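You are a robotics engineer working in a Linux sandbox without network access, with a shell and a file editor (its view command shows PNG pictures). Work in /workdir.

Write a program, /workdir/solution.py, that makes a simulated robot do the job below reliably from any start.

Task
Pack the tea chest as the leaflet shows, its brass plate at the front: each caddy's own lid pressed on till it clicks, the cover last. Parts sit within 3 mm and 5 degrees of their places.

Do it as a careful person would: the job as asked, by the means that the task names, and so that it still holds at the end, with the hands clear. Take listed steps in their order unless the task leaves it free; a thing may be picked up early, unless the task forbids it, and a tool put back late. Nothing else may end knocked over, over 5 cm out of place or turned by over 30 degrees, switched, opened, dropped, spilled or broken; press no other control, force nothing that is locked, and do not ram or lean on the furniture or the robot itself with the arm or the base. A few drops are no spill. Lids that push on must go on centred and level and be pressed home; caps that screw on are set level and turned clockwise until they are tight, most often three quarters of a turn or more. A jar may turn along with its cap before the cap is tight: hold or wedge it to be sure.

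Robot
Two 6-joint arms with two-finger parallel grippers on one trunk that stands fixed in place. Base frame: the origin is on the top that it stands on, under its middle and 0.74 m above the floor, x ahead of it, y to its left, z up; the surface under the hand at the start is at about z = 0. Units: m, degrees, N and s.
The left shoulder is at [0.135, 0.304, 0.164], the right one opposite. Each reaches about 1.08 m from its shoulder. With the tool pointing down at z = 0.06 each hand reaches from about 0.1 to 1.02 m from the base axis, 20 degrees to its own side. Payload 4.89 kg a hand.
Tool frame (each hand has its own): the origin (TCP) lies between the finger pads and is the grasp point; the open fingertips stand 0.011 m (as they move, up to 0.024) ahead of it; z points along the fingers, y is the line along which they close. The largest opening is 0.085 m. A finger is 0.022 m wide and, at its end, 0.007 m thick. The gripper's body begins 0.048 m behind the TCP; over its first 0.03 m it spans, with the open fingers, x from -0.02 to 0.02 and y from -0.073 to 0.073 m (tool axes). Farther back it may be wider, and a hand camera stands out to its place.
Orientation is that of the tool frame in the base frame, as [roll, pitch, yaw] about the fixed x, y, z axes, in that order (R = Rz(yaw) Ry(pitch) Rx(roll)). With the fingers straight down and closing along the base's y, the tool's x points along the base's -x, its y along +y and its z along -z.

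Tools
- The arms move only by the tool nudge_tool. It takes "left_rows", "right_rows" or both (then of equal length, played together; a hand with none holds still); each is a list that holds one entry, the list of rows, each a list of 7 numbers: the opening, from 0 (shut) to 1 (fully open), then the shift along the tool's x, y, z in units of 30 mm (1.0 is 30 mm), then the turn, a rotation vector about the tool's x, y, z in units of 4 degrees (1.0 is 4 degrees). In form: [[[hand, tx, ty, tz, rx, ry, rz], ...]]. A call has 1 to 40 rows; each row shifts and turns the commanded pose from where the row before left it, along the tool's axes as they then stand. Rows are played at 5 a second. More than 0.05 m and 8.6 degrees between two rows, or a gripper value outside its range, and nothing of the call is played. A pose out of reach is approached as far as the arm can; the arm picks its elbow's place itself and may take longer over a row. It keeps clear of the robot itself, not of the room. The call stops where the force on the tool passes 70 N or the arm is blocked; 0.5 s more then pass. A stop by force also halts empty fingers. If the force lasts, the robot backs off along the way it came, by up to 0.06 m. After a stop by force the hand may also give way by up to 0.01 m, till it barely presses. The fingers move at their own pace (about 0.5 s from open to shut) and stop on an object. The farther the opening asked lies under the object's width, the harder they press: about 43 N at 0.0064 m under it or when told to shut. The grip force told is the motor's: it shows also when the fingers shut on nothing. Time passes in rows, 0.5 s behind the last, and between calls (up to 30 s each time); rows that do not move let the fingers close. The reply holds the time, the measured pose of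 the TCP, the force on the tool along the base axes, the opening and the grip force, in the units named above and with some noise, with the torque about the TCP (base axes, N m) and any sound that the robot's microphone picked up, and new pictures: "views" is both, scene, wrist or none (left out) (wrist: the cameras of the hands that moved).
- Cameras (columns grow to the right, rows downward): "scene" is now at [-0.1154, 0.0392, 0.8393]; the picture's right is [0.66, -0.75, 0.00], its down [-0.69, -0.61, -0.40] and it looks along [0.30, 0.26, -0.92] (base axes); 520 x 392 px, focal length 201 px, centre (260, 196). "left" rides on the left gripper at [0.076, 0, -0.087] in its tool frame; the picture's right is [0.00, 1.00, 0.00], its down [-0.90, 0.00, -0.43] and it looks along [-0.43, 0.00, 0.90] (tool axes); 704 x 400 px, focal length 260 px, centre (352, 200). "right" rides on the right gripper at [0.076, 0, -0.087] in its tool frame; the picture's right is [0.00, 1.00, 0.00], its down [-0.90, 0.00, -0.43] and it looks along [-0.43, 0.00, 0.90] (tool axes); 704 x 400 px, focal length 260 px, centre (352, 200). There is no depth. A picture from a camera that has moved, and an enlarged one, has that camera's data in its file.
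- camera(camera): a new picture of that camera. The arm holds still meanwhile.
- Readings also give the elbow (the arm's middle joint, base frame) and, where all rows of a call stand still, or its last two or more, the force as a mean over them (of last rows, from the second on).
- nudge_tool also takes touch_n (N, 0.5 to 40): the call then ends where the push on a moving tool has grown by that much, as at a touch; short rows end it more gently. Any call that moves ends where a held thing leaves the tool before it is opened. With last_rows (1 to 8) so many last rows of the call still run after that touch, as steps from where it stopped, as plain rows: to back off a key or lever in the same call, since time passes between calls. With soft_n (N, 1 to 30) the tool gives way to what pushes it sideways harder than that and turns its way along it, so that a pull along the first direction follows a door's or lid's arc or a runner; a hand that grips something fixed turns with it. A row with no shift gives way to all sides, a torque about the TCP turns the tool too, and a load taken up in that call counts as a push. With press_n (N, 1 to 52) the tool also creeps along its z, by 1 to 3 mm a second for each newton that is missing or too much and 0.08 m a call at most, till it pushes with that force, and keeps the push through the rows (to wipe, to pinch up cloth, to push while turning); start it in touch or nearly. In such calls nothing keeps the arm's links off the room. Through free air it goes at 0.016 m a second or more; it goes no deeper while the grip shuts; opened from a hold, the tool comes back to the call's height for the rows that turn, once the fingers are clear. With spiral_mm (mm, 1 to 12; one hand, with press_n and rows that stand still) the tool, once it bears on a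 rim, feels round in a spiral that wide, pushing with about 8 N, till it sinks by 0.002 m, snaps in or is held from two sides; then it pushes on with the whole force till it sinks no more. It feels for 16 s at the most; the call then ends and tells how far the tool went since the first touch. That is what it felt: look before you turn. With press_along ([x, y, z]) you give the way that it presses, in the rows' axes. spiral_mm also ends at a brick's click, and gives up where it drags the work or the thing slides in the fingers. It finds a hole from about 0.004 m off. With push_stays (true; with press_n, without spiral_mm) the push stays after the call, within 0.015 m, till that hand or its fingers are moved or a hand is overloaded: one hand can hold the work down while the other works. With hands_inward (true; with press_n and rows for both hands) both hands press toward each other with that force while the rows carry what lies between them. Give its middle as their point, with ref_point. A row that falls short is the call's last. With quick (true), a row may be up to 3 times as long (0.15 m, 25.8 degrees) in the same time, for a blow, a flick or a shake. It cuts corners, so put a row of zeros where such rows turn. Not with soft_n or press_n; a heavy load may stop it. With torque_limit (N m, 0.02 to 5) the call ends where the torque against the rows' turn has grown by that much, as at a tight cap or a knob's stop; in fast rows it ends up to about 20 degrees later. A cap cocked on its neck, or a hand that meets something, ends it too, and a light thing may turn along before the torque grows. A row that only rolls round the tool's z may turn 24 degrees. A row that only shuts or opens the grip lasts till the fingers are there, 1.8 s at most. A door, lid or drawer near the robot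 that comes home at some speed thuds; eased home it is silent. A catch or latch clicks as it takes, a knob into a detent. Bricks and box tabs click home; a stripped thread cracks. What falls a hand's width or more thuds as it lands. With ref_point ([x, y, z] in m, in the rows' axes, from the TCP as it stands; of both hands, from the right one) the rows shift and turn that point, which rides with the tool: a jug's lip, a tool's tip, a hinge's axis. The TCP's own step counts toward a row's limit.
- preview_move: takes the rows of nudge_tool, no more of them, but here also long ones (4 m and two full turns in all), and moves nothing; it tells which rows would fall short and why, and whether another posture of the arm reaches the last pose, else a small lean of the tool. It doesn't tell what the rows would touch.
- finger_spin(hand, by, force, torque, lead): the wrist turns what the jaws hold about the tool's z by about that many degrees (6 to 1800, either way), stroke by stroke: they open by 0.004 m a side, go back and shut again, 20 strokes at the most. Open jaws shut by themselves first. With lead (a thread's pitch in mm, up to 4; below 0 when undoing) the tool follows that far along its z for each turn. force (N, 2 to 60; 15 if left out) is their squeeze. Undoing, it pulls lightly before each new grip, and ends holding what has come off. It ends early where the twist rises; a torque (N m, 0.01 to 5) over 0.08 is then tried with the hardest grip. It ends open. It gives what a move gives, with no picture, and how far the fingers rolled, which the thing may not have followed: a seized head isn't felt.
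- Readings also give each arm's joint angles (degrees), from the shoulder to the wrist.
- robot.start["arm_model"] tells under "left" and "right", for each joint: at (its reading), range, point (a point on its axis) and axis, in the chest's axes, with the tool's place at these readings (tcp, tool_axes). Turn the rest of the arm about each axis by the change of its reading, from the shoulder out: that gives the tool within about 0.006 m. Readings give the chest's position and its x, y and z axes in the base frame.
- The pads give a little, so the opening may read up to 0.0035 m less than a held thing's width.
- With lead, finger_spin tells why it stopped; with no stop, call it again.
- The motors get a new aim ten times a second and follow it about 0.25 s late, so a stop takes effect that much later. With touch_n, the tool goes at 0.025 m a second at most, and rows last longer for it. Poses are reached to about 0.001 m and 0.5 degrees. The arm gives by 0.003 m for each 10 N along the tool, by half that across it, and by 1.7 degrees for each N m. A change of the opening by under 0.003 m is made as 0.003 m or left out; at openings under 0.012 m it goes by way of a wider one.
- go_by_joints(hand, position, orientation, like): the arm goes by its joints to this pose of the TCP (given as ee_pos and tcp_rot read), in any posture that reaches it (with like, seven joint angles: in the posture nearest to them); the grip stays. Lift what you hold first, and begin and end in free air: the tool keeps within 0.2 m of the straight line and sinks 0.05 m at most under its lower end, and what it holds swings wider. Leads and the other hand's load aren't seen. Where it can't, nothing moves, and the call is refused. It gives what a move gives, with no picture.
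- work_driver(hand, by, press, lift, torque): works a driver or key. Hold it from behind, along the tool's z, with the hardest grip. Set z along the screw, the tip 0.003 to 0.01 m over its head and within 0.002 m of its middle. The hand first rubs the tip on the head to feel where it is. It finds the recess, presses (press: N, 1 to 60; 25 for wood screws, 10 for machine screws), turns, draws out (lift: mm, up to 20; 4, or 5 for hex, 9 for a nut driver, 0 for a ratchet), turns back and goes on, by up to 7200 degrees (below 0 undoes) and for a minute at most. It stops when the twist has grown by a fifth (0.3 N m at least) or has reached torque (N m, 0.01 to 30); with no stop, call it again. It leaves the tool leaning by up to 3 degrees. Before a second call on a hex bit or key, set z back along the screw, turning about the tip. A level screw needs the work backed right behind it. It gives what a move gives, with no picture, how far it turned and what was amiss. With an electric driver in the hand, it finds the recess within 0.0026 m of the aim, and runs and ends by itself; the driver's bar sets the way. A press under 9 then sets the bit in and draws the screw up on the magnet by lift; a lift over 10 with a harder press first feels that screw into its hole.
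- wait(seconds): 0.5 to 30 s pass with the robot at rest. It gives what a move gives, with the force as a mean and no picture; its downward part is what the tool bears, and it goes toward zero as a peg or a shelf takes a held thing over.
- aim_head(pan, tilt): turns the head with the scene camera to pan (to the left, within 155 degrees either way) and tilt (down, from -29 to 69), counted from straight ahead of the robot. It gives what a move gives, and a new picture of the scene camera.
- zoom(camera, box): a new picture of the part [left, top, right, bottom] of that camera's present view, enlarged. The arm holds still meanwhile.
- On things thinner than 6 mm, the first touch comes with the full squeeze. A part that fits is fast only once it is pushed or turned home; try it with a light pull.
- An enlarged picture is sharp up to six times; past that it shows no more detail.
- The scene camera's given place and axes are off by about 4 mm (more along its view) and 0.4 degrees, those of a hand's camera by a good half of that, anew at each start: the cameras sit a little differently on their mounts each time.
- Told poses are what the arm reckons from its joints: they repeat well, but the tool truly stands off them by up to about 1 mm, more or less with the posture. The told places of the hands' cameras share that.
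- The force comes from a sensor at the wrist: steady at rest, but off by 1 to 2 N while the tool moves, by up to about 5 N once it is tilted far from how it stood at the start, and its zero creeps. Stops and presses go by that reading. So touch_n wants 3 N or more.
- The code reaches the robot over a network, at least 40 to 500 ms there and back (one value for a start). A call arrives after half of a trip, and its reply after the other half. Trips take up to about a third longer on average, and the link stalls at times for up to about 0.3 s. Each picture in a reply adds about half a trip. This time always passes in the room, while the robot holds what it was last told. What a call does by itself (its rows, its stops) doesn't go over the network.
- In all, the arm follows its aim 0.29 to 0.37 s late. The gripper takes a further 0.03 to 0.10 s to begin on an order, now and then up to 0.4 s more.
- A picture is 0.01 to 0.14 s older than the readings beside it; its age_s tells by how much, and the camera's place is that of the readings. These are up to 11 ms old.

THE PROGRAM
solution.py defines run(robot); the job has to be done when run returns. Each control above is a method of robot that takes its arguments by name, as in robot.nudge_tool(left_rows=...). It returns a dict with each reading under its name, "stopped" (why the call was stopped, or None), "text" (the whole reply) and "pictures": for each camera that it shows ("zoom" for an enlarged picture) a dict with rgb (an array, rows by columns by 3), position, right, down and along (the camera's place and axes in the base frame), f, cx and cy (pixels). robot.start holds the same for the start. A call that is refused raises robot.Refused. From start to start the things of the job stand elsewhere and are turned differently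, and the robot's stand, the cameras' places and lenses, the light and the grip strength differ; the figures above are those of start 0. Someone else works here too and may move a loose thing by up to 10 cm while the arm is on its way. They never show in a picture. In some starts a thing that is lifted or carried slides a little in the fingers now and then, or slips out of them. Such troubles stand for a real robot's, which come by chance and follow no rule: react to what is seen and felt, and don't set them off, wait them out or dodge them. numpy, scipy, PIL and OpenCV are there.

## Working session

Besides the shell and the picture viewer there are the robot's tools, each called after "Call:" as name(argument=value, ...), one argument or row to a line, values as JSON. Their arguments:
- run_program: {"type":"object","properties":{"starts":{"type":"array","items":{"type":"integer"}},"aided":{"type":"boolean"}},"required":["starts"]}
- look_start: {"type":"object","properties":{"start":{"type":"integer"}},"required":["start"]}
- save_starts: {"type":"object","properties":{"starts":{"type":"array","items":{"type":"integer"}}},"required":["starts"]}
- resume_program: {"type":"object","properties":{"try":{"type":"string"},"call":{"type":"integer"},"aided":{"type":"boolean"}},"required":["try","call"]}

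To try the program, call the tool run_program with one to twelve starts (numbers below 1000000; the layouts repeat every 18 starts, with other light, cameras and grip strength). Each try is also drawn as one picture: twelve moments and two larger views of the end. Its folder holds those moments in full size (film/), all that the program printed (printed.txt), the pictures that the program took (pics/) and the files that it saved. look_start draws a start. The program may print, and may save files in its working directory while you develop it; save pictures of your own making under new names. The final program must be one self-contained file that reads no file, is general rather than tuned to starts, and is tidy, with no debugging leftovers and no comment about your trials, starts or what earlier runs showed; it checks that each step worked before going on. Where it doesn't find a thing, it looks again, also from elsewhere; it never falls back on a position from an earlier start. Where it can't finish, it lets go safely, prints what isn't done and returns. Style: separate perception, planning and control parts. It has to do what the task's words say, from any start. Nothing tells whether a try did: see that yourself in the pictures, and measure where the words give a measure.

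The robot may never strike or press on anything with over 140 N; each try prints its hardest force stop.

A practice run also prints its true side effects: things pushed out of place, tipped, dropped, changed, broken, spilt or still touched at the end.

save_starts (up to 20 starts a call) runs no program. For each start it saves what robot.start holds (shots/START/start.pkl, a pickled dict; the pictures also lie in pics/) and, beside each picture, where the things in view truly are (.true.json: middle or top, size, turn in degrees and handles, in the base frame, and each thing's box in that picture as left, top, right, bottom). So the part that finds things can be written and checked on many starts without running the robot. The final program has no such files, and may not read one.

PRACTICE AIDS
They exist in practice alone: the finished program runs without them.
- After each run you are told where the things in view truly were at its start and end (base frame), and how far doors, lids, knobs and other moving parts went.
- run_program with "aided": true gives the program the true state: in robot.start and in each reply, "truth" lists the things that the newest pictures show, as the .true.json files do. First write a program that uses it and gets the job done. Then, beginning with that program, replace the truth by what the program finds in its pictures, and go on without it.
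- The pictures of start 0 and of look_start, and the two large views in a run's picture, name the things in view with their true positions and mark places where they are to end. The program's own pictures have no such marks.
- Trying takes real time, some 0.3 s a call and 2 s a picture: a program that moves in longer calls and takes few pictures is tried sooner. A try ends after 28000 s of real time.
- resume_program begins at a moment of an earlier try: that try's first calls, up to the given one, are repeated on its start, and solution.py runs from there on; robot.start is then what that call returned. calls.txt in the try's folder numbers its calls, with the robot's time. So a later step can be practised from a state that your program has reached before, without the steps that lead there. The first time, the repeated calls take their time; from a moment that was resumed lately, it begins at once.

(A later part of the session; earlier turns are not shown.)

View /workdir/pics/a.png

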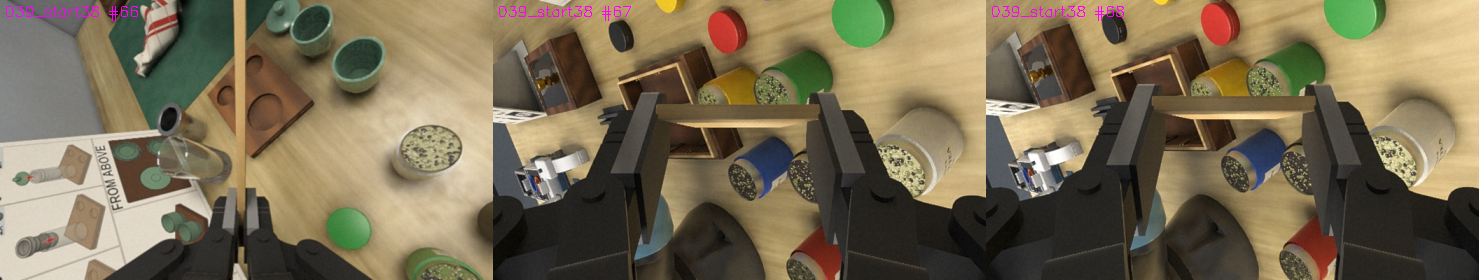

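```bash
cd /workdir; wc -l src/*.py; cat src/00_header.py src/10_geometry.py src/20_shapes.py src/30_kit.py | cut -c1-200
```

```text
    21 src/00_header.py
    72 src/10_geometry.py
   105 src/20_shapes.py
   137 src/30_kit.py
   223 src/40_perception.py
   271 src/45_finding.py
   237 src/46_fallen.py
   498 src/50_planning.py
   282 src/60_control.py
   672 src/70_job.py
  2518 total
"""Pack the tea chest as its leaflet shows: dividers, caddies, lids, cover.

The parts of this file: geometry, shapes, the kit, perception, planning, control, the job.
Lengths are in metres, angles in degrees and forces in newtons. A pose is a 4 x 4 matrix in
the base frame. A thing's own origin is the middle of its foot, and its front faces its own -x.
"""
from dataclasses import dataclass, field, replace
from functools import cached_property, lru_cache
from itertools import combinations, islice, product

import cv2
import numpy as np
from numpy.linalg import inv, norm
from scipy.fft import fft2, ifft2
from scipy.ndimage import (distance_transform_edt, gaussian_filter, maximum_filter, maximum_filter1d,
                           uniform_filter1d)
from scipy.optimize import least_squares, linear_sum_assignment
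from scipy.spatial.transform import Rotation

MM = 0.001
FINGERS_DOWN = np.diag([-1.0, 1.0, -1.0])


# ---------------------------------------------------------------- geometry

def turn(axis, degrees):
    """Rotation matrix about 'x', 'y' or 'z'."""
    return Rotation.from_euler(axis, degrees, degrees=True).as_matrix()


def pose(position=(0, 0, 0), axes=None):
    """A 4 x 4 pose from a position and a rotation matrix."""
    T = np.eye(4)
    T[:3, 3] = position
    if axes is not None:
        T[:3, :3] = axes
    return T


def upright(x, y, z=0.0, yaw=0.0):
    """The pose of a thing that stands level."""
    return pose((x, y, z), turn("z", yaw))


def hand_pose(position, yaw, pitch=0.0):
    """Fingers down, turned by yaw (0: camera toward the robot), leaning about the closing line."""
    return pose(position, turn("z", yaw) @ FINGERS_DOWN @ turn("y", pitch))


def shifted(T, dx=0.0, dy=0.0, dz=0.0):
    """The pose moved along the base axes."""
    return pose(T[:3, 3] + (dx, dy, dz), T[:3, :3])


def at_height(T, z):
    return shifted(T, dz=z - T[2, 3])


def apply(T, points):
    return np.asarray(points, float) @ T[:3, :3].T + T[:3, 3]


def twist(v):
    """The pose for a shift (m) and a rotation vector (rad), given as six numbers."""
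    return pose(v[:3], Rotation.from_rotvec(v[3:]).as_matrix())


def rotation_vector(axes):
    return Rotation.from_matrix(axes).as_rotvec()


def wrap(degrees, period=360.0):
    return (degrees + period / 2) % period - period / 2


def yaw_of(T):
    """The turn of a thing or a hand about the vertical, read off its y axis."""
    return float(np.degrees(np.arctan2(-T[0, 1], T[1, 1])))


def tilt_of(T):
    """The angle between a thing's z axis and the vertical."""
    return float(np.degrees(np.arccos(np.clip(T[2, 2], -1, 1))))


def apart(A, B):
    """Level distance between two poses."""
    return float(np.linalg.norm(A[:2, 3] - B[:2, 3]))


def unit(v):
    v = np.asarray(v, float)
    return v / np.maximum(np.linalg.norm(v, axis=-1, keepdims=True), 1e-12)


# ---------------------------------------------------------------- shapes

class Block:
    """A box in a thing's own axes, given in mm.

    shade tells whether it looks lighter (1) or darker (-1) than what lies behind it, 0 if that
    varies, and None if its outline is not to be looked for.
    """

    def __init__(self, x, y, z, shade=None):
        self.low, self.high = np.sort(np.array([x, y, z], float), axis=1).T * MM
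        self.shade = shade

    def corners(self):
        return np.array(list(product(*zip(self.low, self.high))))

    def wireframe(self):
        """Points along the edges."""
        return np.vstack([np.linspace(a, b, 2 + int(norm(a - b) / (6 * MM)))
                          for a, b in combinations(self.corners(), 2) if np.count_nonzero(a - b) == 1])

    def distance(self, points):
        beyond = np.maximum(self.low - points, points - self.high)
        return norm(np.maximum(beyond, 0), axis=-1) + np.minimum(beyond.max(axis=-1), 0)

    def hides(self, eye, points):
        rays = points - eye + 1e-12
        a, b = (self.low + SKIN - eye) / rays, (self.high - SKIN - eye) / rays
        enter, leave = np.minimum(a, b).max(axis=1), np.maximum(a, b).min(axis=1)
        return (enter < leave) & (enter < 1) & (leave > 0)

    def outline(self, eye):
        """Points on the silhouette, its direction there, and the direction toward the inside."""
        ends, faces = (self.low, self.high), (eye < self.low, eye > self.high)
        for along, i, j in product(range(3), (0, 1), (0, 1)):
            a, b = (along + 1) % 3, (along + 2) % 3
            if faces[i][a] == faces[j][b]:
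                continue
            length = self.high[along] - self.low[along]
            count = max(2, round(length / EDGE_STEP))
            points, direction, inward = np.zeros((3, count, 3))
            points[:, along] = self.low[along] + length * (np.arange(count) + 0.5) / count
            points[:, a], points[:, b] = ends[i][a], ends[j][b]
            direction[:, along] = 1
            inward[:, a], inward[:, b] = 1 - 2 * i, 1 - 2 * j
            yield points, direction, inward


class Drum:
    """A cylinder round a thing's own z axis, given in mm."""

    def __init__(self, radius, z, shade=None):
        self.radius, self.bottom, self.top = radius * MM, z[0] * MM, z[1] * MM
        self.shade = shade

    def corners(self):
        return np.vstack([ring(self.radius, z, 12) for z in (self.bottom, self.top)])

    def wireframe(self):
        return self.corners()

    def distance(self, points):
        beyond = np.stack([norm(points[..., :2], axis=-1) - self.radius,
                           np.maximum(self.bottom - points[..., 2], points[..., 2] - self.top)], -1)
        return norm(np.maximum(beyond, 0), axis=-1) + np.minimum(beyond.max(axis=-1), 0)

    def hides(self, eye, points):
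        rays = points - eye + 1e-12
        a, b = [(z - eye[2]) / rays[:, 2] for z in (self.bottom + SKIN, self.top - SKIN)]
        enter, leave = np.maximum(np.minimum(a, b), 0), np.minimum(np.maximum(a, b), 1)
        nearest = np.clip(-(rays[:, :2] @ eye[:2]) / (rays[:, :2] ** 2).sum(axis=1), enter, leave)
        passing = norm(eye[:2] + nearest[:, None] * rays[:, :2], axis=1)
        return (enter < leave) & (passing < self.radius - SKIN)

    def outline(self, eye):
        """Points on the rims and flanks in sight, their direction, and the way toward the inside."""
        outward = ring(1.0, 0.0, 2 * round(np.pi * self.radius / EDGE_STEP))
        near_side = outward @ eye > self.radius
        for z, open_to_eye in ((self.top, eye[2] > self.top), (self.bottom, eye[2] < self.bottom)):
            shown = outward[near_side | open_to_eye]
            yield shown * self.radius + (0, 0, z), np.cross((0, 0, 1), shown), -shown
        if norm(eye[:2]) > self.radius:
            heights = np.arange(self.bottom + EDGE_STEP / 2, self.top, EDGE_STEP)
            for side in (-1, 1):
                angle = np.arctan2(eye[1], eye[0]) + side * np.arccos(self.radius / norm(eye[:2]))
                flank = np.tile((np.cos(angle), np.sin(angle), 0), (len(heights), 1))
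                up = np.tile((0.0, 0.0, 1.0), (len(heights), 1))
                yield flank * self.radius + up * heights[:, None], up, -flank


SKIN = 0.3 * MM         # a solid does not hide what lies this near its surface
EDGE_STEP = 2.5 * MM    # between the points of an outline


def ring(radius, z, count):
    angles = np.arange(count) * 2 * np.pi / count
    return np.column_stack([radius * np.cos(angles), radius * np.sin(angles), np.full(count, z)])


def frame(inner, outer, z, shade=None):
    """The four bars of a rectangular frame, from its half sizes."""
    return ([Block((s * inner[0], s * outer[0]), (-outer[1], outer[1]), z, shade) for s in (-1, 1)]
            + [Block((-outer[0], outer[0]), (s * inner[1], s * outer[1]), z, shade) for s in (-1, 1)])


# ---------------------------------------------------------------- the kit and the hand

@dataclass(frozen=True, eq=False)
class Kind:
    """A sort of thing: the solids it is made of, and further shapes that only give outlines."""
    name: str
    solids: list
    marks: list = field(default_factory=list)

    @cached_property
    def points(self):
        return np.vstack([solid.wireframe() for solid in self.solids])

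    @cached_property
    def middle(self):
        return (self.points.min(axis=0) + self.points.max(axis=0)) / 2

    @cached_property
    def radius(self):
        return norm(self.points - self.middle, axis=1).max()

    def outline(self, eye):
        """The outline that an eye sees: points, its direction there, the way inward, and its shade."""
        pieces = [(*piece, np.full(len(piece[0]), shape.shade))
                  for shape in self.solids + self.marks if shape.shade is not None
                  for piece in shape.outline(eye)]
        columns = [np.concatenate(column) for column in zip(*pieces)]
        hidden = np.any([solid.hides(eye, columns[0]) for solid in self.solids], axis=0)
        return [column[~hidden] for column in columns]


@dataclass(eq=False)
class Thing:
    kind: Kind
    pose: np.ndarray
    support: float = 0.0            # the share of its outline that a picture bore out
    misfits: np.ndarray = None      # how badly each paint has explained its looks so far

    @property
    def place(self):
        return self.pose[:3, 3]

    @property
    def middle(self):
        return apply(self.pose, self.kind.middle)

    @property
    def points(self):
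        return apply(self.pose, self.kind.points)

    @property
    def lies_level(self):
        return np.abs(self.pose[2, :3]).max() > 0.99999

    @property
    def stands(self):
        return self.pose[2, 2] > 0.99999

    def at(self, new_pose):
        return replace(self, pose=new_pose)


def stood(kind, axes):
    """The pose of a thing that is turned so and rests on the level of the origin, its middle right above it."""
    return pose((*-(axes @ kind.middle)[:2], -(kind.points @ axes[2]).min()), axes)


def distance_to(things, points):
    """How far each point lies from the nearest of these things."""
    least = np.full(len(points), np.inf)
    for thing in things:
        own = apply(inv(thing.pose), points)
        least = np.min([least, *(solid.distance(own) for solid in thing.kind.solids)], axis=0)
    return least


def room(mover, obstacles, enough=0.02):
    """The least distance between a thing and the obstacles, counted up to what is enough."""
    least, points = enough, mover.points
    for obstacle in obstacles:
        near = points[norm(points - obstacle.middle, axis=1) < obstacle.kind.radius + least]
        if len(near):
            least = min(least, distance_to([obstacle], near).min())
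    return least


CHEST = Kind("chest",
             frame((56, 85), (66, 95), (0, 34)) + frame((56.2, 85.2), (59.8, 88.8), (34, 42), 1)
             + [Block((-66, 66), (-95, 95), (0, 8))],
             [Block((-66, 66), (-95, 95), (0, 34), -1)])
PLATE = Kind("brass plate", [Block((-67, -66), (-24, 24), (10, 24))])       # in the chest's axes
RACK = Kind("rack",
            [Block((-58, 58), (-45, 45), (0, 4), -1)]
            + [Block((x - 3, x + 3), (-45, 45), (4, 18)) for x in (-45.5, -34.5, -5.5, 5.5, 34.5, 45.5)])
LONG = Kind("long divider", [Block((-2, 2), (-84.5, 84.5), (0, 44), 0)],
            [Block((-2, 2), (y - 2.3, y + 2.3), (44, 44), 0) for y in (-29, 29)])
SHORT = Kind("short divider", [Block((-2, 2), (-55.5, 55.5), (0, 44), 0)])
RACK_SLOTS = (-0.04, 0.0, 0.04)
FULL_RACK = Kind("rack with dividers",
                 RACK.solids + [Block((x / MM - 2, x / MM + 2), (-55.5, 55.5), (4, 48), 0) for x in RACK_SLOTS])
CADDY = Kind("caddy", [Drum(24, (0.5, 50), 0), Drum(21.5, (50, 60))],
             [Drum(21.5, (50, 50), 0), Drum(20.8, (60, 60), 0)])
LID = Kind("lid", [Drum(24, (0, 14.5), 0)])
COVER = Kind("cover",
             frame((61, 90), (66, 95), (0, 51)) + frame((50, 79), (66, 95), (47, 51))
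             + [Drum(10.6, (60, 72.5), 0)],
             [Block((-66, 66), (-95, 95), (0, 51), -1)] + frame((50, 79), (66, 95), (51, 51), 0))
ROUND, DIVIDERS = (CADDY, LID), (LONG, SHORT)


def fingertip_reach(gap):
    """How far the fingertips stand ahead of the TCP at an opening."""
    return np.sqrt(0.057 ** 2 - (gap / 2 - 0.005) ** 2) - 0.033


@lru_cache
def hand_kind(gap):
    """The gripper and its camera in the tool's axes, at an opening."""
    inner, tip = gap / 2 / MM, fingertip_reach(gap) / MM
    solids = [Block((-38, 38), (-45, 45), (-150, -60)), Block((-20, 20), (-45, 45), (-78, -48)),
              Block((38, 100), (-25, 25), (-125, -97))]
    for s in (-1, 1):
        solids += [Block((-11, 11), (s * inner, s * (inner + 7.5)), (tip - 38, tip)),
                   Block((-7.5, 7.5), (s * inner, s * (inner + 13.5)), (tip - 38, tip - 4)),
                   Block((-14, 14), (s * inner, s * (inner + 30)), (tip - 58, tip - 38)),
                   Block((-20, 20), (s * min(inner, 20), s * 73), (-78, tip - 58))]
    return Kind("hand", solids)


def hand_at(tool_pose, gap):
    return Thing(hand_kind(round(float(gap), 3)), tool_pose)


# An arm's foot and the shoulder that swings round it, which lies along the own x axis.
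SHOULDER = Kind("shoulder", [Drum(76, (0, 232)), Block((0, 205), (-62, 62), (100, 228))])
```

```bash
cd /workdir; cat src/70_job.py | cut -c1-200 | sed -n 1,420p
```

```text
# ---------------------------------------------------------------- the job

SURVEY_HEIGHT = 0.36
ABOVE_FINGERS = (138, 0, 566, 243)      # the part of a hand's picture that the fingers leave free
ATTEMPTS = 10       # at each step of the job
MOVES = 7           # of things in one attempt


@dataclass
class Move:
    """An arm's carry of a thing to a seat, which is given in the axes of a named base or of the table."""
    name: str
    arm: Arm
    carry: Carry
    base: str | None
    seat: np.ndarray
    onward: "Move" = None           # the other arm's move, if that one takes the thing over in the air
    in_hand: np.ndarray = None      # the thing's pose in the tool's axes, once it is held
    tries: int = 0


class Job:
    """What is known of the table, and the steps that pack the chest."""

    def __init__(self, robot):
        self.arms = [Arm(robot, "left"), Arm(robot, "right")]
        self.refused = robot.Refused
        self.things = {}
        self.astray = {}        # for each thing that is not where it was, the stations left to look from
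        self.failed_picks = []  # where the fingertips were
        self.misses = 0         # grasps that have failed in a row
        self.move = None        # the one whose thing is in a hand
        self.labels_read = set()
        self.packed = set()     # let go of in the chest
        self.home = set()       # and felt or heard to be right down

    # ------------------------------------------------------------ the arms

    def other(self, arm):
        return self.arms[arm is self.arms[0]]

    def arms_for(self, *points):
        """The arms that may work at these points, the better suited first.

        Once the cover is on the arms don't change over: a shoulder could sweep against its knob.
        """
        def trouble(arm):
            distances = [arm.reach.distance(point) for point in points]
            shooing = self.other(arm).reach.station_clear_of(points) > max(self.other(arm).station, 1)
            return (sum(max(0.27 - d, d - 0.84, 0) for d in distances)
                    + 0.02 * (arm is not self.arm) + 0.04 * shooing + 0.3 * arm.holds())

        arms = [self.arm] if "cover" in self.packed else sorted(self.arms, key=trouble)
        return [arm for arm in arms if all(0.11 < arm.reach.distance(point) < 0.97 for point in points)]

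    def take(self, arm, *points):
        """Make an arm the working one, with the other one out of its way."""
        self.other(arm).park(self.other(arm).reach.station_clear_of(points))
        arm.come_back()
        self.arm = arm

    def visit(self, arm, tools, most=12):
        """Fly to each of these poses that the arm can reach, giving up after so many that it cannot."""
        for tool in tools:
            if room(hand_at(tool, arm.WIDEST), self.obstacles(arm)) < 0.008 or any(
                    room(thing, [arm.reach.shoulder(tool)]) < 0.003 for thing in self.others()):
                continue
            if not arm.holds():
                arm.opening = arm.WIDEST
            if arm.try_to_fly(tool):
                yield tool
            elif (most := most - 1) == 0:
                return

    def views_from_all_sides(self, arm, thing, yaw=0.0, detail=None, framing=CLOSE):
        """Pictures of a thing from ever new sides, none of them edge-on to the detail that matters."""
        taken = []
        fresh = (tool for tool in viewpoints(arm.reach, thing.middle, yaw, framing)
                 if all(abs(wrap(yaw_of(tool) - before)) > 55 for before in taken)
                 and not edge_on(apply(tool, HAND_CAMERA[:3, 3]), detail or thing))
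        for tool in self.visit(arm, fresh):
            taken.append(yaw_of(tool))
            yield arm.look_at(thing, detail or thing) if framing is CLOSE else arm.picture(ABOVE_FINGERS)

    def calibrate(self, arm):
        """Learn once how this arm's camera sits on its mount, from pictures of the chest."""
        chest = self.things["chest"]
        if arm.mount_error is not None or arm.reach.distance(chest.place) > 0.97:
            return
        self.take(arm, chest.place)
        views = list(islice(self.views_from_all_sides(arm, chest), 3))
        found = mount_error_from(views, chest, self.others("chest"))
        if found is None:
            self.lose("chest")
        arm.mount_error = found[0]
        self.note("chest", found[1])

    # ------------------------------------------------------------ knowing where things are

    def others(self, *names):
        return [thing for name, thing in self.things.items() if name not in names]

    def pose_of(self, name):
        return self.things[name].pose if name else np.eye(4)

    def obstacles(self, arm, but=None, points=()):
        """The things on the table, and the other arm's shoulder once it has made room at these points."""
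        idle = self.other(arm)
        station = max(idle.station, idle.reach.station_clear_of(points))
        return [*self.others(but), idle.reach.shoulder(idle.reach.parked(station))]

    def note(self, name, thing):
        """Keep a thing's new pose. What is packed moves with the chest."""
        if name == "chest":
            change = thing.pose @ inv(self.things[name].pose)
            for packed in self.packed:
                self.things[packed] = self.things[packed].at(change @ self.things[packed].pose)
            for arm in self.arms:
                arm.reach.backdrop = thing.place[0] + LEAFLETS_BEHIND_CHEST
        self.things[name] = thing
        for arm in self.arms:
            arm.travel_height = max(TRAVEL_HEIGHT, *(other.points[:, 2].max() + 0.045 for other in self.others()))

    def survey(self, spot, yaw):
        """A wide picture from high above a spot, in a list that is empty if no arm gets there."""
        tool = hand_pose((*spot, SURVEY_HEIGHT), yaw)
        for arm in self.arms_for(tool[:3, 3]):
            self.take(arm, tool[:3, 3])
            for _ in self.visit(arm, [tool]):
                return [arm.picture(ABOVE_FINGERS)]
        return []

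    def search(self, names, near=None):
        """Look over the table until all these things are found, first round a point if one is given."""
        stations = [] if near is None else [(near[:2], yaw) for yaw in (0, 70, -70)]
        census, found = Census(names, self.others(*names)), {}
        stations += [(spot, yaw) for yaw in (0, 70) for spot in SURVEY_SPOTS]
        for visited, (spot, yaw) in enumerate(stations):
            if len(found) == len(names) and (near is not None or visited >= MAIN_SPOTS):
                break
            for view in self.survey(spot, yaw):
                census.add(view)
            found = census.identify()
        for name, thing in found.items():
            before = self.things.setdefault(name, thing)
            turned = wrap(yaw_of(thing.pose) - yaw_of(before.pose), 180)
            self.note(name, thing.at(upright(*thing.place, yaw_of(before.pose) + turned)))
            self.labels_read.discard(name)
        if len(found) < len(names):
            raise Setback("not found: " + ", ".join(name for name in names if name not in found))

    def mislay(self, name):
        """Note that a thing has to be looked for."""
        self.astray.setdefault(name, search_stations(self.things[name], self.things["chest"]))
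        self.labels_read.discard(name)

    def lose(self, name):
        """Begin the step anew, for a thing is not where it was."""
        self.mislay(name)
        raise Setback(f"the {name} was not where it had been")

    def find_astray(self):
        """Find what has fallen or was moved, and also the neighbours that have gone with it."""
        for name in sorted(self.astray, key=lambda name: name != "chest"):
            if self.things[name].kind in (CHEST, FULL_RACK):
                self.search([name], self.things[name].place)
            else:
                missing = []
                if not any(self.locate(name, *station, missing) for station in self.astray[name]):
                    raise Setback(f"the {name} is nowhere to be seen")
                for neighbour in list(missing):
                    self.locate(neighbour, self.things[neighbour], 0, [])
            del self.astray[name]

    def locate(self, name, guess, yaw, missing):
        """Look for a thing in any attitude round a guess, from afar and then from near; tell if it was found.

        The names of other things that the last pictures show to be out of place are left in missing.
        """
        for framing, aside, radius, convincing in ((WIDE, 0, 0.2, 1), (CLOSE, 0, 0.05, 0.72), (CLOSE, 45, 0.05, 0.65)):
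            views = list(islice(self.views_of(guess, yaw + aside, framing=framing), 3))
            missing[:] = [other for other in self.loose_in(views) if other != name and not self.refit(views, other, 3)]
            guess = len(views) > 1 and find_anyhow(views, guess, paint_of(name), radius, self.others(name, *missing))
            if not guess:
                break
            if guess.support > convincing:
                self.note(name, guess)
                self.labels_read.discard(name)
                missing[:] = [other for other in missing if not self.refit(views, other, 3)]
                return True
        return False

    def loose_in(self, views):
        """The names of the loose, standing things that two of these pictures show."""
        return [name for name, thing in self.things.items() if name not in ("chest", "rack", *self.packed) and thing.stands
                and sum(view.shows(thing.points).mean() > 0.8 for view in views) > 1]

    def refit(self, views, name, leeway, along=None, rise=0.0):
        """Bring a thing's pose up to date from pictures, and tell whether it was there.

        It may have moved so many mm across, along and upward.
        """
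        thing = self.things[name]
        loose = looseness(leeway, leeway if along is None else along, rise, yaw=0 if thing.kind in ROUND else leeway / 2)
        fitted = fit(views, thing, loose, self.others(name), thing.pose if thing.stands else pose(thing.middle))
        there = fitted is not None and fitted.support > LEAST_SUPPORT[thing.kind]
        if there:
            self.note(name, fitted)
        return there

    def views_of(self, thing, yaw=0.0, detail=None, framing=CLOSE, also=()):
        """Pictures of a thing from one side after another, by whichever arm can take them.

        None is edge-on to the detail that matters. An arm that can also work at further points goes first.
        """
        for arm in dict.fromkeys([*self.arms_for(thing.middle, *also), *self.arms_for(thing.middle)]):
            self.calibrate(arm)
            self.take(arm, thing.middle)
            yield from self.views_from_all_sides(arm, thing, yaw, detail, framing)

    def find_front(self):
        """Turn the chest's own axes so that its brass plate is at their front."""
        for half_turn in (0, 180):
            self.note("chest", self.things["chest"].at(self.pose_of("chest") @ upright(0, 0, 0, half_turn)))
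            plate = Thing(PLATE, self.pose_of("chest"))
            views = (view for aside in (-0.09, 0, 0.09)
                     for view in self.views_of(plate.at(plate.pose @ upright(0, aside)), yaw_of(plate.pose), plate))
            if any(shows_plate(view, self.things["chest"]) for view in islice(views, 2)):
                return
        self.mislay("chest")
        raise Setback("the brass plate was not seen")

    def sort_out_rack(self):
        """Tell the dividers in the rack apart."""
        for view in islice(self.views_of(self.things["rack"], yaw_of(self.pose_of("rack"))), 3):
            found = dividers_in_rack(view, self.others("rack"))
            if found:
                self.things.update(zip(("rack", *(part.name for part in LEAFLET[:3])), found))
                return
        self.lose("rack")

    def examine(self, name):
        """Look closely at a standing thing: its place, its colour and a caddy's label."""
        thing, seen_from = self.things[name], []
        facing = yaw_of(thing.pose) if thing.kind in DIVIDERS else 0
        for earlier, view in enumerate(islice(self.views_of(thing, facing, also=[self.things["chest"].place]), 4)):
            if self.refit([view], name, 4):
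                if thing.kind in ROUND and not seen_from:
                    self.check_colour(view, name)
                seen_from.append(unit(view.eye - self.things[name].place))
                if thing.kind is not CADDY or name in self.labels_read or self.read_label(view, name):
                    return
            elif earlier and not seen_from:
                break
        if not seen_from:
            self.lose(name)
        blank_side = np.degrees(np.arctan2(*np.sum(seen_from, axis=0)[1::-1]))
        self.things[name] = self.things[name].at(upright(*self.things[name].place, blank_side))

    def check_colour(self, view, name):
        thing = self.things[name]
        thing.misfits = (thing.misfits + colour_misfits(view, thing)) / 2
        loose = {key: other for key, other in self.things.items() if other.kind is thing.kind and key not in self.packed}
        self.things.update(renamed_by_paint(loose))
        self.labels_read -= {key for key in loose if self.things[key] is not loose[key]}
        if self.things[name] is not thing:
            raise Setback("that one has another colour")

    def read_label(self, view, name):
        caddy = self.things[name]
        yaw = label_yaw(view, caddy, self.others(name))
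        if yaw is not None:
            self.things[name] = caddy.at(upright(*caddy.place, yaw))
            self.labels_read.add(name)
        return yaw is not None

    # ------------------------------------------------------------ moving things

    def chooser(self, arm, name, points):
        return Chooser(arm.reach, self.obstacles(arm, name, points), self.failed_picks)

    def plan(self, name, base, seats, grips):
        """A move that takes a thing to one of these seats, or None."""
        thing, base_pose = self.things[name], self.pose_of(base)
        goals = [base_pose @ seat for seat in seats]
        points = [thing.middle, *(goal[:3, 3] for goal in goals[:1])]
        for arm in self.arms_for(*points):
            for carry in islice(self.chooser(arm, name, points).carries(thing, goals, grips), 40):
                self.calibrate(arm)
                self.take(arm, *points)
                if arm.can_make(carry):
                    return Move(name, arm, carry, base, inv(base_pose) @ carry.goal)
        return None

    def plan_relay(self, name, base, seats):
        """A move that takes a thing to one of these seats by way of both hands, or None."""
        thing, base_pose = self.things[name], self.pose_of(base)
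        goals = [base_pose @ seat for seat in seats]
        for giver in self.arms_for(thing.middle) if goals else ():
            arms = giver, self.other(giver), giver
            choosers = [self.chooser(arm, name, [thing.middle, goals[0][:3, 3]]) for arm in arms[:2]]
            for chain in relays(*choosers, thing, goals, spare_grips(thing.kind)):
                for arm in arms[1:]:
                    self.calibrate(arm)
                self.take(giver, thing.middle)
                if all(arm.can_make(carry) for arm, carry in zip(arms, chain)):
                    move = Move(name, arms[len(chain) - 1], chain[-1], base, inv(base_pose) @ chain[-1].goal)
                    for arm, carry in reversed(list(zip(arms, chain[:-1]))):
                        move = Move(name, arm, carry, None, carry.goal, onward=move)
                    return move
        return None

    def plan_stop(self, name, base, seats):
        """A move that stands a thing at one of these seats by whatever grips, or None."""
        thing = self.things[name]
        gentle = [grip for grip in spare_grips(thing.kind) if grip.way[2] < -0.8 and abs(grip.pick(thing)[2, 0]) < 0.6]
        return (thing.stands and self.plan(name, base, seats, GRIPS[thing.kind]) or self.plan(name, base, seats, gentle)
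                or thing.kind is not COVER and self.plan_relay(name, base, seats) or None)

    def plan_to_seat(self, part):
        if not self.things[part.name].stands or (part.kind is CADDY and part.name not in self.labels_read):
            return None
        base = part.name.replace("lid", "caddy") if part.kind is LID else "chest"
        seat = upright(0, 0, 0.05) if part.kind is LID else part.seat
        seats = [seat @ upright(0, 0, 0, yaw) for yaw in same_looking_turns(part.kind)]
        return self.plan(part.name, base, seats, GRIPS[part.kind])

    def plan_twin_to_seat(self, part):
        """The short dividers are alike: where the first has fallen, the second may take its place."""
        names = [name for name, thing in self.things.items() if thing.kind is SHORT and name not in self.packed]
        thing = self.things[part.name]
        if part.name not in names or len(names) < 2 or thing.stands or room(thing, [working_space(self.things["chest"])]) < 0:
            return None
        twins = [self.things[name] for name in names]
        self.things.update(zip(names, twins[::-1]))
        move = self.plan_to_seat(part)
        if not move:
            self.things.update(zip(names, twins))
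        return move

    def bare_patches(self, name, seats, reaches, keep_off=()):
        """Patches of table with room for a thing at these seats, that are seen to be bare; the best first."""
        views, given = [], []
        obstacles = [*self.others(name), *keep_off]
        for patch in islice(free_patches(self.things[name], seats, self.things["chest"], reaches, obstacles), 600):
            if any(apart(patch.pose, before) < 0.05 for before in given):
                continue
            if not any(view.frames(footprint(patch)).all() for view in views):
                views += self.survey(patch.place[:2] + (0.05, 0), 0)
            if any(is_bare(view, patch, self.others()) for view in views):
                given.append(patch.pose)
                yield patch.pose

    def plan_to_table(self, name, keep_off=()):
        """A move that stands a thing on bare table, where it is easier to get at; or None."""
        seats = seats_on_table(self.things[name])
        nearest = [min((arm.reach for arm in self.arms), key=lambda reach: abs(reach.distance(point) - 0.55))
                   for point in (self.things[name].place, self.things["chest"].place)]
        moves = (self.plan_stop(name, None, [patch @ seat for seat in seats])
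                 for patch in islice(self.bare_patches(name, seats, nearest, keep_off), 4))
        return next(filter(None, moves), None)

    def options(self, part):
        """Moves for a part, the better first: to its seat, to where it stands free, or of what is in its way."""
        name, thing = part.name, self.things[part.name]
        yield self.plan_to_seat(part)
        yield self.plan_twin_to_seat(part)
        if thing.kind in DIVIDERS:
            yield self.plan_stop(name, "rack", seats_in_rack(thing, self.things["rack"], self.others(name, "rack")))
        elif can_be_gripped(thing, self.others(name)):
            yield self.plan_to_table(name)
        space = working_space(thing)
        crowding = {key: room(other, [space]) for key, other in self.things.items()
                    if other.kind in (*ROUND, COVER) and key not in (name, *self.packed)}
        for neighbour in sorted(crowding, key=crowding.get):
            if crowding[neighbour] < 0.01:
                yield self.plan_to_table(neighbour, keep_off=[space])

    def grasp(self, move):
        """Close the fingers on a thing, after a last look from just above it."""
        name, arm, grip = move.name, move.arm, move.carry.grip
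        arm.opening = grip.opening
        self.failed_picks.append(grip.fingertips(self.things[name]))        # until it has worked
        near = backed_off(move.carry.pick, APPROACH)
        arm.fly(at_height(near, max(near[2, 3], 0.105)))
        thing = self.things[name]
        seen_edge_on = thing.kind in DIVIDERS and thing.stands
        if not self.refit([arm.look_at(thing)], name, 2, along=0.3 if seen_edge_on else None):
            self.lose(name)
        move.carry = replace(move.carry, thing=self.things[name])
        near = backed_off(move.carry.pick, APPROACH)
        try:
            arm.go(at_height(near, arm.aim[2, 3]))
            arm.go(near, touch_n=6)
            arm.close_on(move.carry.pick, grip)
        except Setback:
            self.misses += 1
            self.mislay(name)
            arm.let_go(grip.opening)
            raise
        self.misses = 0
        self.failed_picks.pop()
        move.in_hand = centred_between_fingers(inv(arm.tool) @ self.pose_of(name) @ grip.righting, grip)
        self.move = move

    def fetch(self, part):
        """Take a part in hand for its seat or, if no arm can carry it there, begin a detour."""
        if not self.things[part.name].stands:
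            self.mislay(part.name)
        self.find_astray()
        if self.things[part.name].stands:
            self.examine(part.name)
        elif self.misses > 2 and self.nudge_free(part.name, (0.045, 0.03)):
            return
        move = next(filter(None, self.options(part)), None)
        if move:
            self.grasp(move)
```

```bash
cd /workdir; cat src/70_job.py | cut -c1-200 | sed -n 420,700p
```

```text
            self.grasp(move)
        elif not self.nudge_free(part.name, (0.015, 0.03, 0.045)):
            self.mislay(part.name)
            raise Setback("no arm can carry it")

    def nudge_free(self, name, distances):
        """Push a divider out of a corner, by the first of these distances that will do; tell whether an arm could."""
        divider = self.things[name]
        for arm in self.arms_for(divider.middle) if divider.kind in DIVIDERS else ():
            for start, end in islice(self.chooser(arm, name, [divider.middle]).nudges(divider, distances), 12):
                self.take(arm, divider.middle)
                if arm.try_to_fly(at_height(start, 0.12)):
                    self.misses = 0
                    self.mislay(name)
                    nudge(arm, start, end)
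                    arm.rise()
                    return True
        return False

    def goal(self):
        return self.pose_of(self.move.base) @ self.move.seat

    def measure_load(self, *also_shown):
        """See how the load sits in the hand, and give the picture."""
        move, arm = self.move, self.move.arm
        thing = self.things[move.name].at(arm.tool @ move.in_hand)
        view = arm.look_at(thing, *also_shown)
        held = fit_held(view, thing, arm.tool)
        if held is None:
            raise Setback(f"the {move.name} was not seen in the hand")
        self.things[move.name], move.in_hand = held, inv(arm.tool) @ held.pose
        return view

    def hand_over(self):
        """Pass the load to the other hand, in free air."""
        move, onward = self.move, self.move.onward
        giver, taker, grip = move.arm, onward.arm, onward.carry.grip
        giver.rise(move.carry.height)
        self.take(giver, MEETING_POINT)
        giver.fly(move.carry.drop, move.carry.height)
        self.measure_load()
        pick = grip.pick(self.things[move.name])
        taker.come_back()
        taker.opening = grip.opening
        taker.fly(backed_off(pick, 2 * APPROACH))
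        try:
            taker.go(backed_off(pick, APPROACH))
            taker.close_on(pick, grip)
        except Setback:
            taker.let_go(grip.opening, 2 * APPROACH)
            raise
        onward.in_hand = centred_between_fingers(inv(taker.tool) @ self.pose_of(move.name), grip)
        self.move = onward
        giver.let_go(move.carry.grip.release_opening, 2 * APPROACH)
        self.take(taker, MEETING_POINT)

    def bring_over(self):
        """Carry the load to where the camera sees both it and its goal, and measure both there."""
        move, goal = self.move, self.goal()
        arm, height = move.arm, move.carry.height
        arm.rise(height)
        self.take(arm, goal[:3, 3])
        above = at_height(goal @ move.carry.grip.tool, height + 0.015)
        ahead = shifted(above, *(-0.035 * unit(above[:2, 0])))
        if not any(arm.try_to_fly(tool, height) for tool in (ahead, above) if np.isfinite(arm.reach.strain(tool))):
            raise Setback("its goal is out of reach")
        view = self.measure_load(self.things[move.base] if move.base else self.things[move.name].at(goal))
        if move.base and not self.refit([view], move.base, 2, rise=0.7 * (move.base == "chest")) and move.base != "rack":
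            self.lose("chest")

    def set_down(self, goal, rims=()):
        """Lower the load to a goal and let go of it. Tell how far above the goal it came to rest."""
        move, arm = self.move, self.move.arm
        arm.go(at_height(goal @ inv(move.in_hand), arm.aim[2, 3]))
        arm.sounds = ""
        height = Feeler(arm, self.things[move.name].kind, move.in_hand, goal).lower(rims)
        self.release(goal)
        return height

    def release(self, resting_pose):
        move, arm = self.move, self.move.arm
        self.note(move.name, self.things[move.name].at(resting_pose))
        self.move = None
        arm.follow(line(arm.aim, at_height(arm.aim, arm.tool[2, 3] - 0.0005)))
        arm.let_go(move.carry.grip.release_opening)

    def deliver(self):
        """Take the load to its goal. After two failures it is put down, to be gripped afresh."""
        move = self.move
        kind = move.carry.thing.kind
        move.tries += 1
        if move.tries > 2:
            self.put_down()
        elif move.onward:
            self.hand_over()
        else:
            self.bring_over()
            height = self.set_down(self.goal(), {None: (), "rack": (BARS,)}.get(move.base, RIMS[kind]))
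            if move.base not in (None, "rack"):
                self.packed.add(move.name)
                if move.arm.heard_click() or (kind is not LID and height < SEATED_WITHIN) or kind is CADDY:
                    self.home.add(move.name)

    def put_down(self):
        """Put the load back where it stood or, if it did not stand anywhere, on bare table."""
        move, arm = self.move, self.move.arm
        origin = move.carry.thing
        self.failed_picks.append(move.carry.grip.fingertips(origin))
        goal, rims = origin.pose, (BARS,) if origin.kind in DIVIDERS else ()
        if not origin.stands:
            seat = stood(origin.kind, FINGERS_DOWN @ move.in_hand[:3, :3])
            patch = next(self.bare_patches(move.name, [seat], [arm.reach]), None)
            goal, rims = at_height(goal, min(goal[2, 3], 0.05)) if patch is None else patch @ seat, ()
        self.take(arm, goal[:3, 3])
        arm.fly(at_height(goal @ inv(move.in_hand), move.carry.height), move.carry.height)
        self.leave(goal, rims)
        self.mislay(move.name)

    def leave(self, goal, rims=()):
        """Set the load down, and let go of it even if it comes to rest short of its goal."""
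        try:
            self.set_down(goal, rims)
        except Setback:
            if not (self.move and self.move.arm.holds()):
                raise
            self.release(self.move.arm.tool @ self.move.in_hand)

    def press_home(self, part):
        """Press a lid until it clicks, or push another part down until its top is where it belongs."""
        thing = self.things[part.name]
        top = apply(thing.pose, (0, 0, part.kind.points[:, 2].max()))
        for arm in self.arms_for(top):
            self.take(arm, top)
            for tool in pressing_poses(arm.reach, top, yaw_of(arm.tool))[:12]:
                lift = 0.02 if part.kind is LID else 0.035
                if arm.try_to_fly(shifted(tool, dz=lift), tool[2, 3] + lift):
                    height = press_down(arm, tool, (15, 25, 35, 45, 52) if part.kind is LID else (10,))
                    arm.rise()
                    if arm.heard_click() if part.kind is LID else height < SEATED_WITHIN:
                        self.home.add(part.name)
                        return
                    self.unpack(part)
                    raise Setback("it did not go home")
        raise Setback("no arm can press it")

    def unpack(self, part):
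        self.packed.discard(part.name)
        self.home.discard(part.name)
        self.mislay(part.name)

    def centre(self, part):
        """Shift a caddy to the middle of its cell, by its lid if it has one."""
        thing = self.things[part.name]
        seat = pose(part.seat[:3, 3], (inv(self.pose_of("chest")) @ thing.pose)[:3, :3])
        move = self.plan(part.name, "chest", [seat], GRIPS[part.kind])
        if not move:
            raise Setback("no arm can centre it")
        self.grasp(move)
        move.arm.rise(move.arm.aim[2, 3] + 0.003)
        self.leave(self.goal())

    def offset_from_seat(self, part):
        """How far a packed part lies from its seat, as seen from the first side that shows it; None if none does."""
        for view in islice(self.views_of(self.things["chest"], 30, self.things[part.name]), 3):
            if part.kind is COVER or self.refit([view], "chest", 2, rise=0.7):
                seat = self.things["chest"].pose @ part.seat
                self.things[part.name] = self.things[part.name].at(at_height(self.things[part.name].pose, seat[2, 3]))
                if self.refit([view], part.name, 1.5, along=0 if part.kind in DIVIDERS else None):
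                    return apart(self.things[part.name].pose, seat)
        return None

    def check_seated(self, part):
        for tolerance in (0.0018, 0.0022, 0.0026):
            offset = self.offset_from_seat(part)
            if offset is not None and offset < (tolerance if part.kind in ROUND else 0.0026):
                return
            if offset is None or part.kind not in ROUND:
                break
            self.centre(part)
        self.unpack(part)
        raise Setback("it was not seen in its seat")

    # ------------------------------------------------------------ the whole job

    def take_stock(self):
        names = ["chest", "rack", *(part.name for part in LEAFLET if part.kind not in DIVIDERS)]
        unknown = [name for name in names if name not in self.things]
        if unknown:
            self.search(unknown)
        self.find_astray()
        self.find_front()
        self.sort_out_rack()

    def install(self, part):
        """Go on with a part from whatever state it is in, until it is seen in its seat."""
        for _ in range(MOVES):
            if not self.move and part.name not in self.packed:
                self.fetch(part)
            if self.move:
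                self.find_astray()
                self.deliver()
        if part.name not in self.packed:
            raise Setback("it did not get to its seat")
        if part.name not in self.home:
            self.press_home(part)
        self.check_seated(part)

    def recover(self):
        """Bring the working hand up into free air, and note it if its load has slipped out."""
        move = self.move
        if move and not move.arm.holds():
            slipped = move.arm.tool @ move.in_hand
            beneath = [place for place in (move.carry.thing.pose, self.goal())
                       if apart(place, slipped) < 0.01 and place[2, 3] < 0.1]
            self.things[move.name] = self.things[move.name].at([*beneath, upright(*slipped[:2, 3])][0])
            self.mislay(move.name)
            self.move = None
        for arm in self.arms:
            arm.rise(self.move.carry.height if self.move and arm is move.arm else None)

    def persist(self, title, step, *arguments):
        """Try a step until it works, and tell whether it did."""
        for _ in range(ATTEMPTS):
            try:
                self.recover()
                step(*arguments)
                return True
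            except (Setback, self.refused) as setback:
                print(f"{title}: {setback}")
        return False

    def withdraw(self):
        if self.move:
            self.put_down()
        self.arm.opening = Arm.WIDEST
        self.arm.rise(0.3)

    def pack(self):
        """Follow the leaflet, with a second look at the lids before the cover hides them."""
        lids = [part for part in LEAFLET if part.kind is LID]
        steps = [*LEAFLET[:-1], *lids, LEAFLET[-1]]
        if self.persist("taking stock", self.take_stock):
            while steps and self.persist(steps[0].name, self.install, steps[0]):
                del steps[0]
        self.persist("withdrawing", self.withdraw)
        if steps:
            print("Not done:", ", ".join(part.name for part in LEAFLET if part in steps))
        else:
            print("The tea chest is packed.")


def run(robot):
    Job(robot).pack()
```

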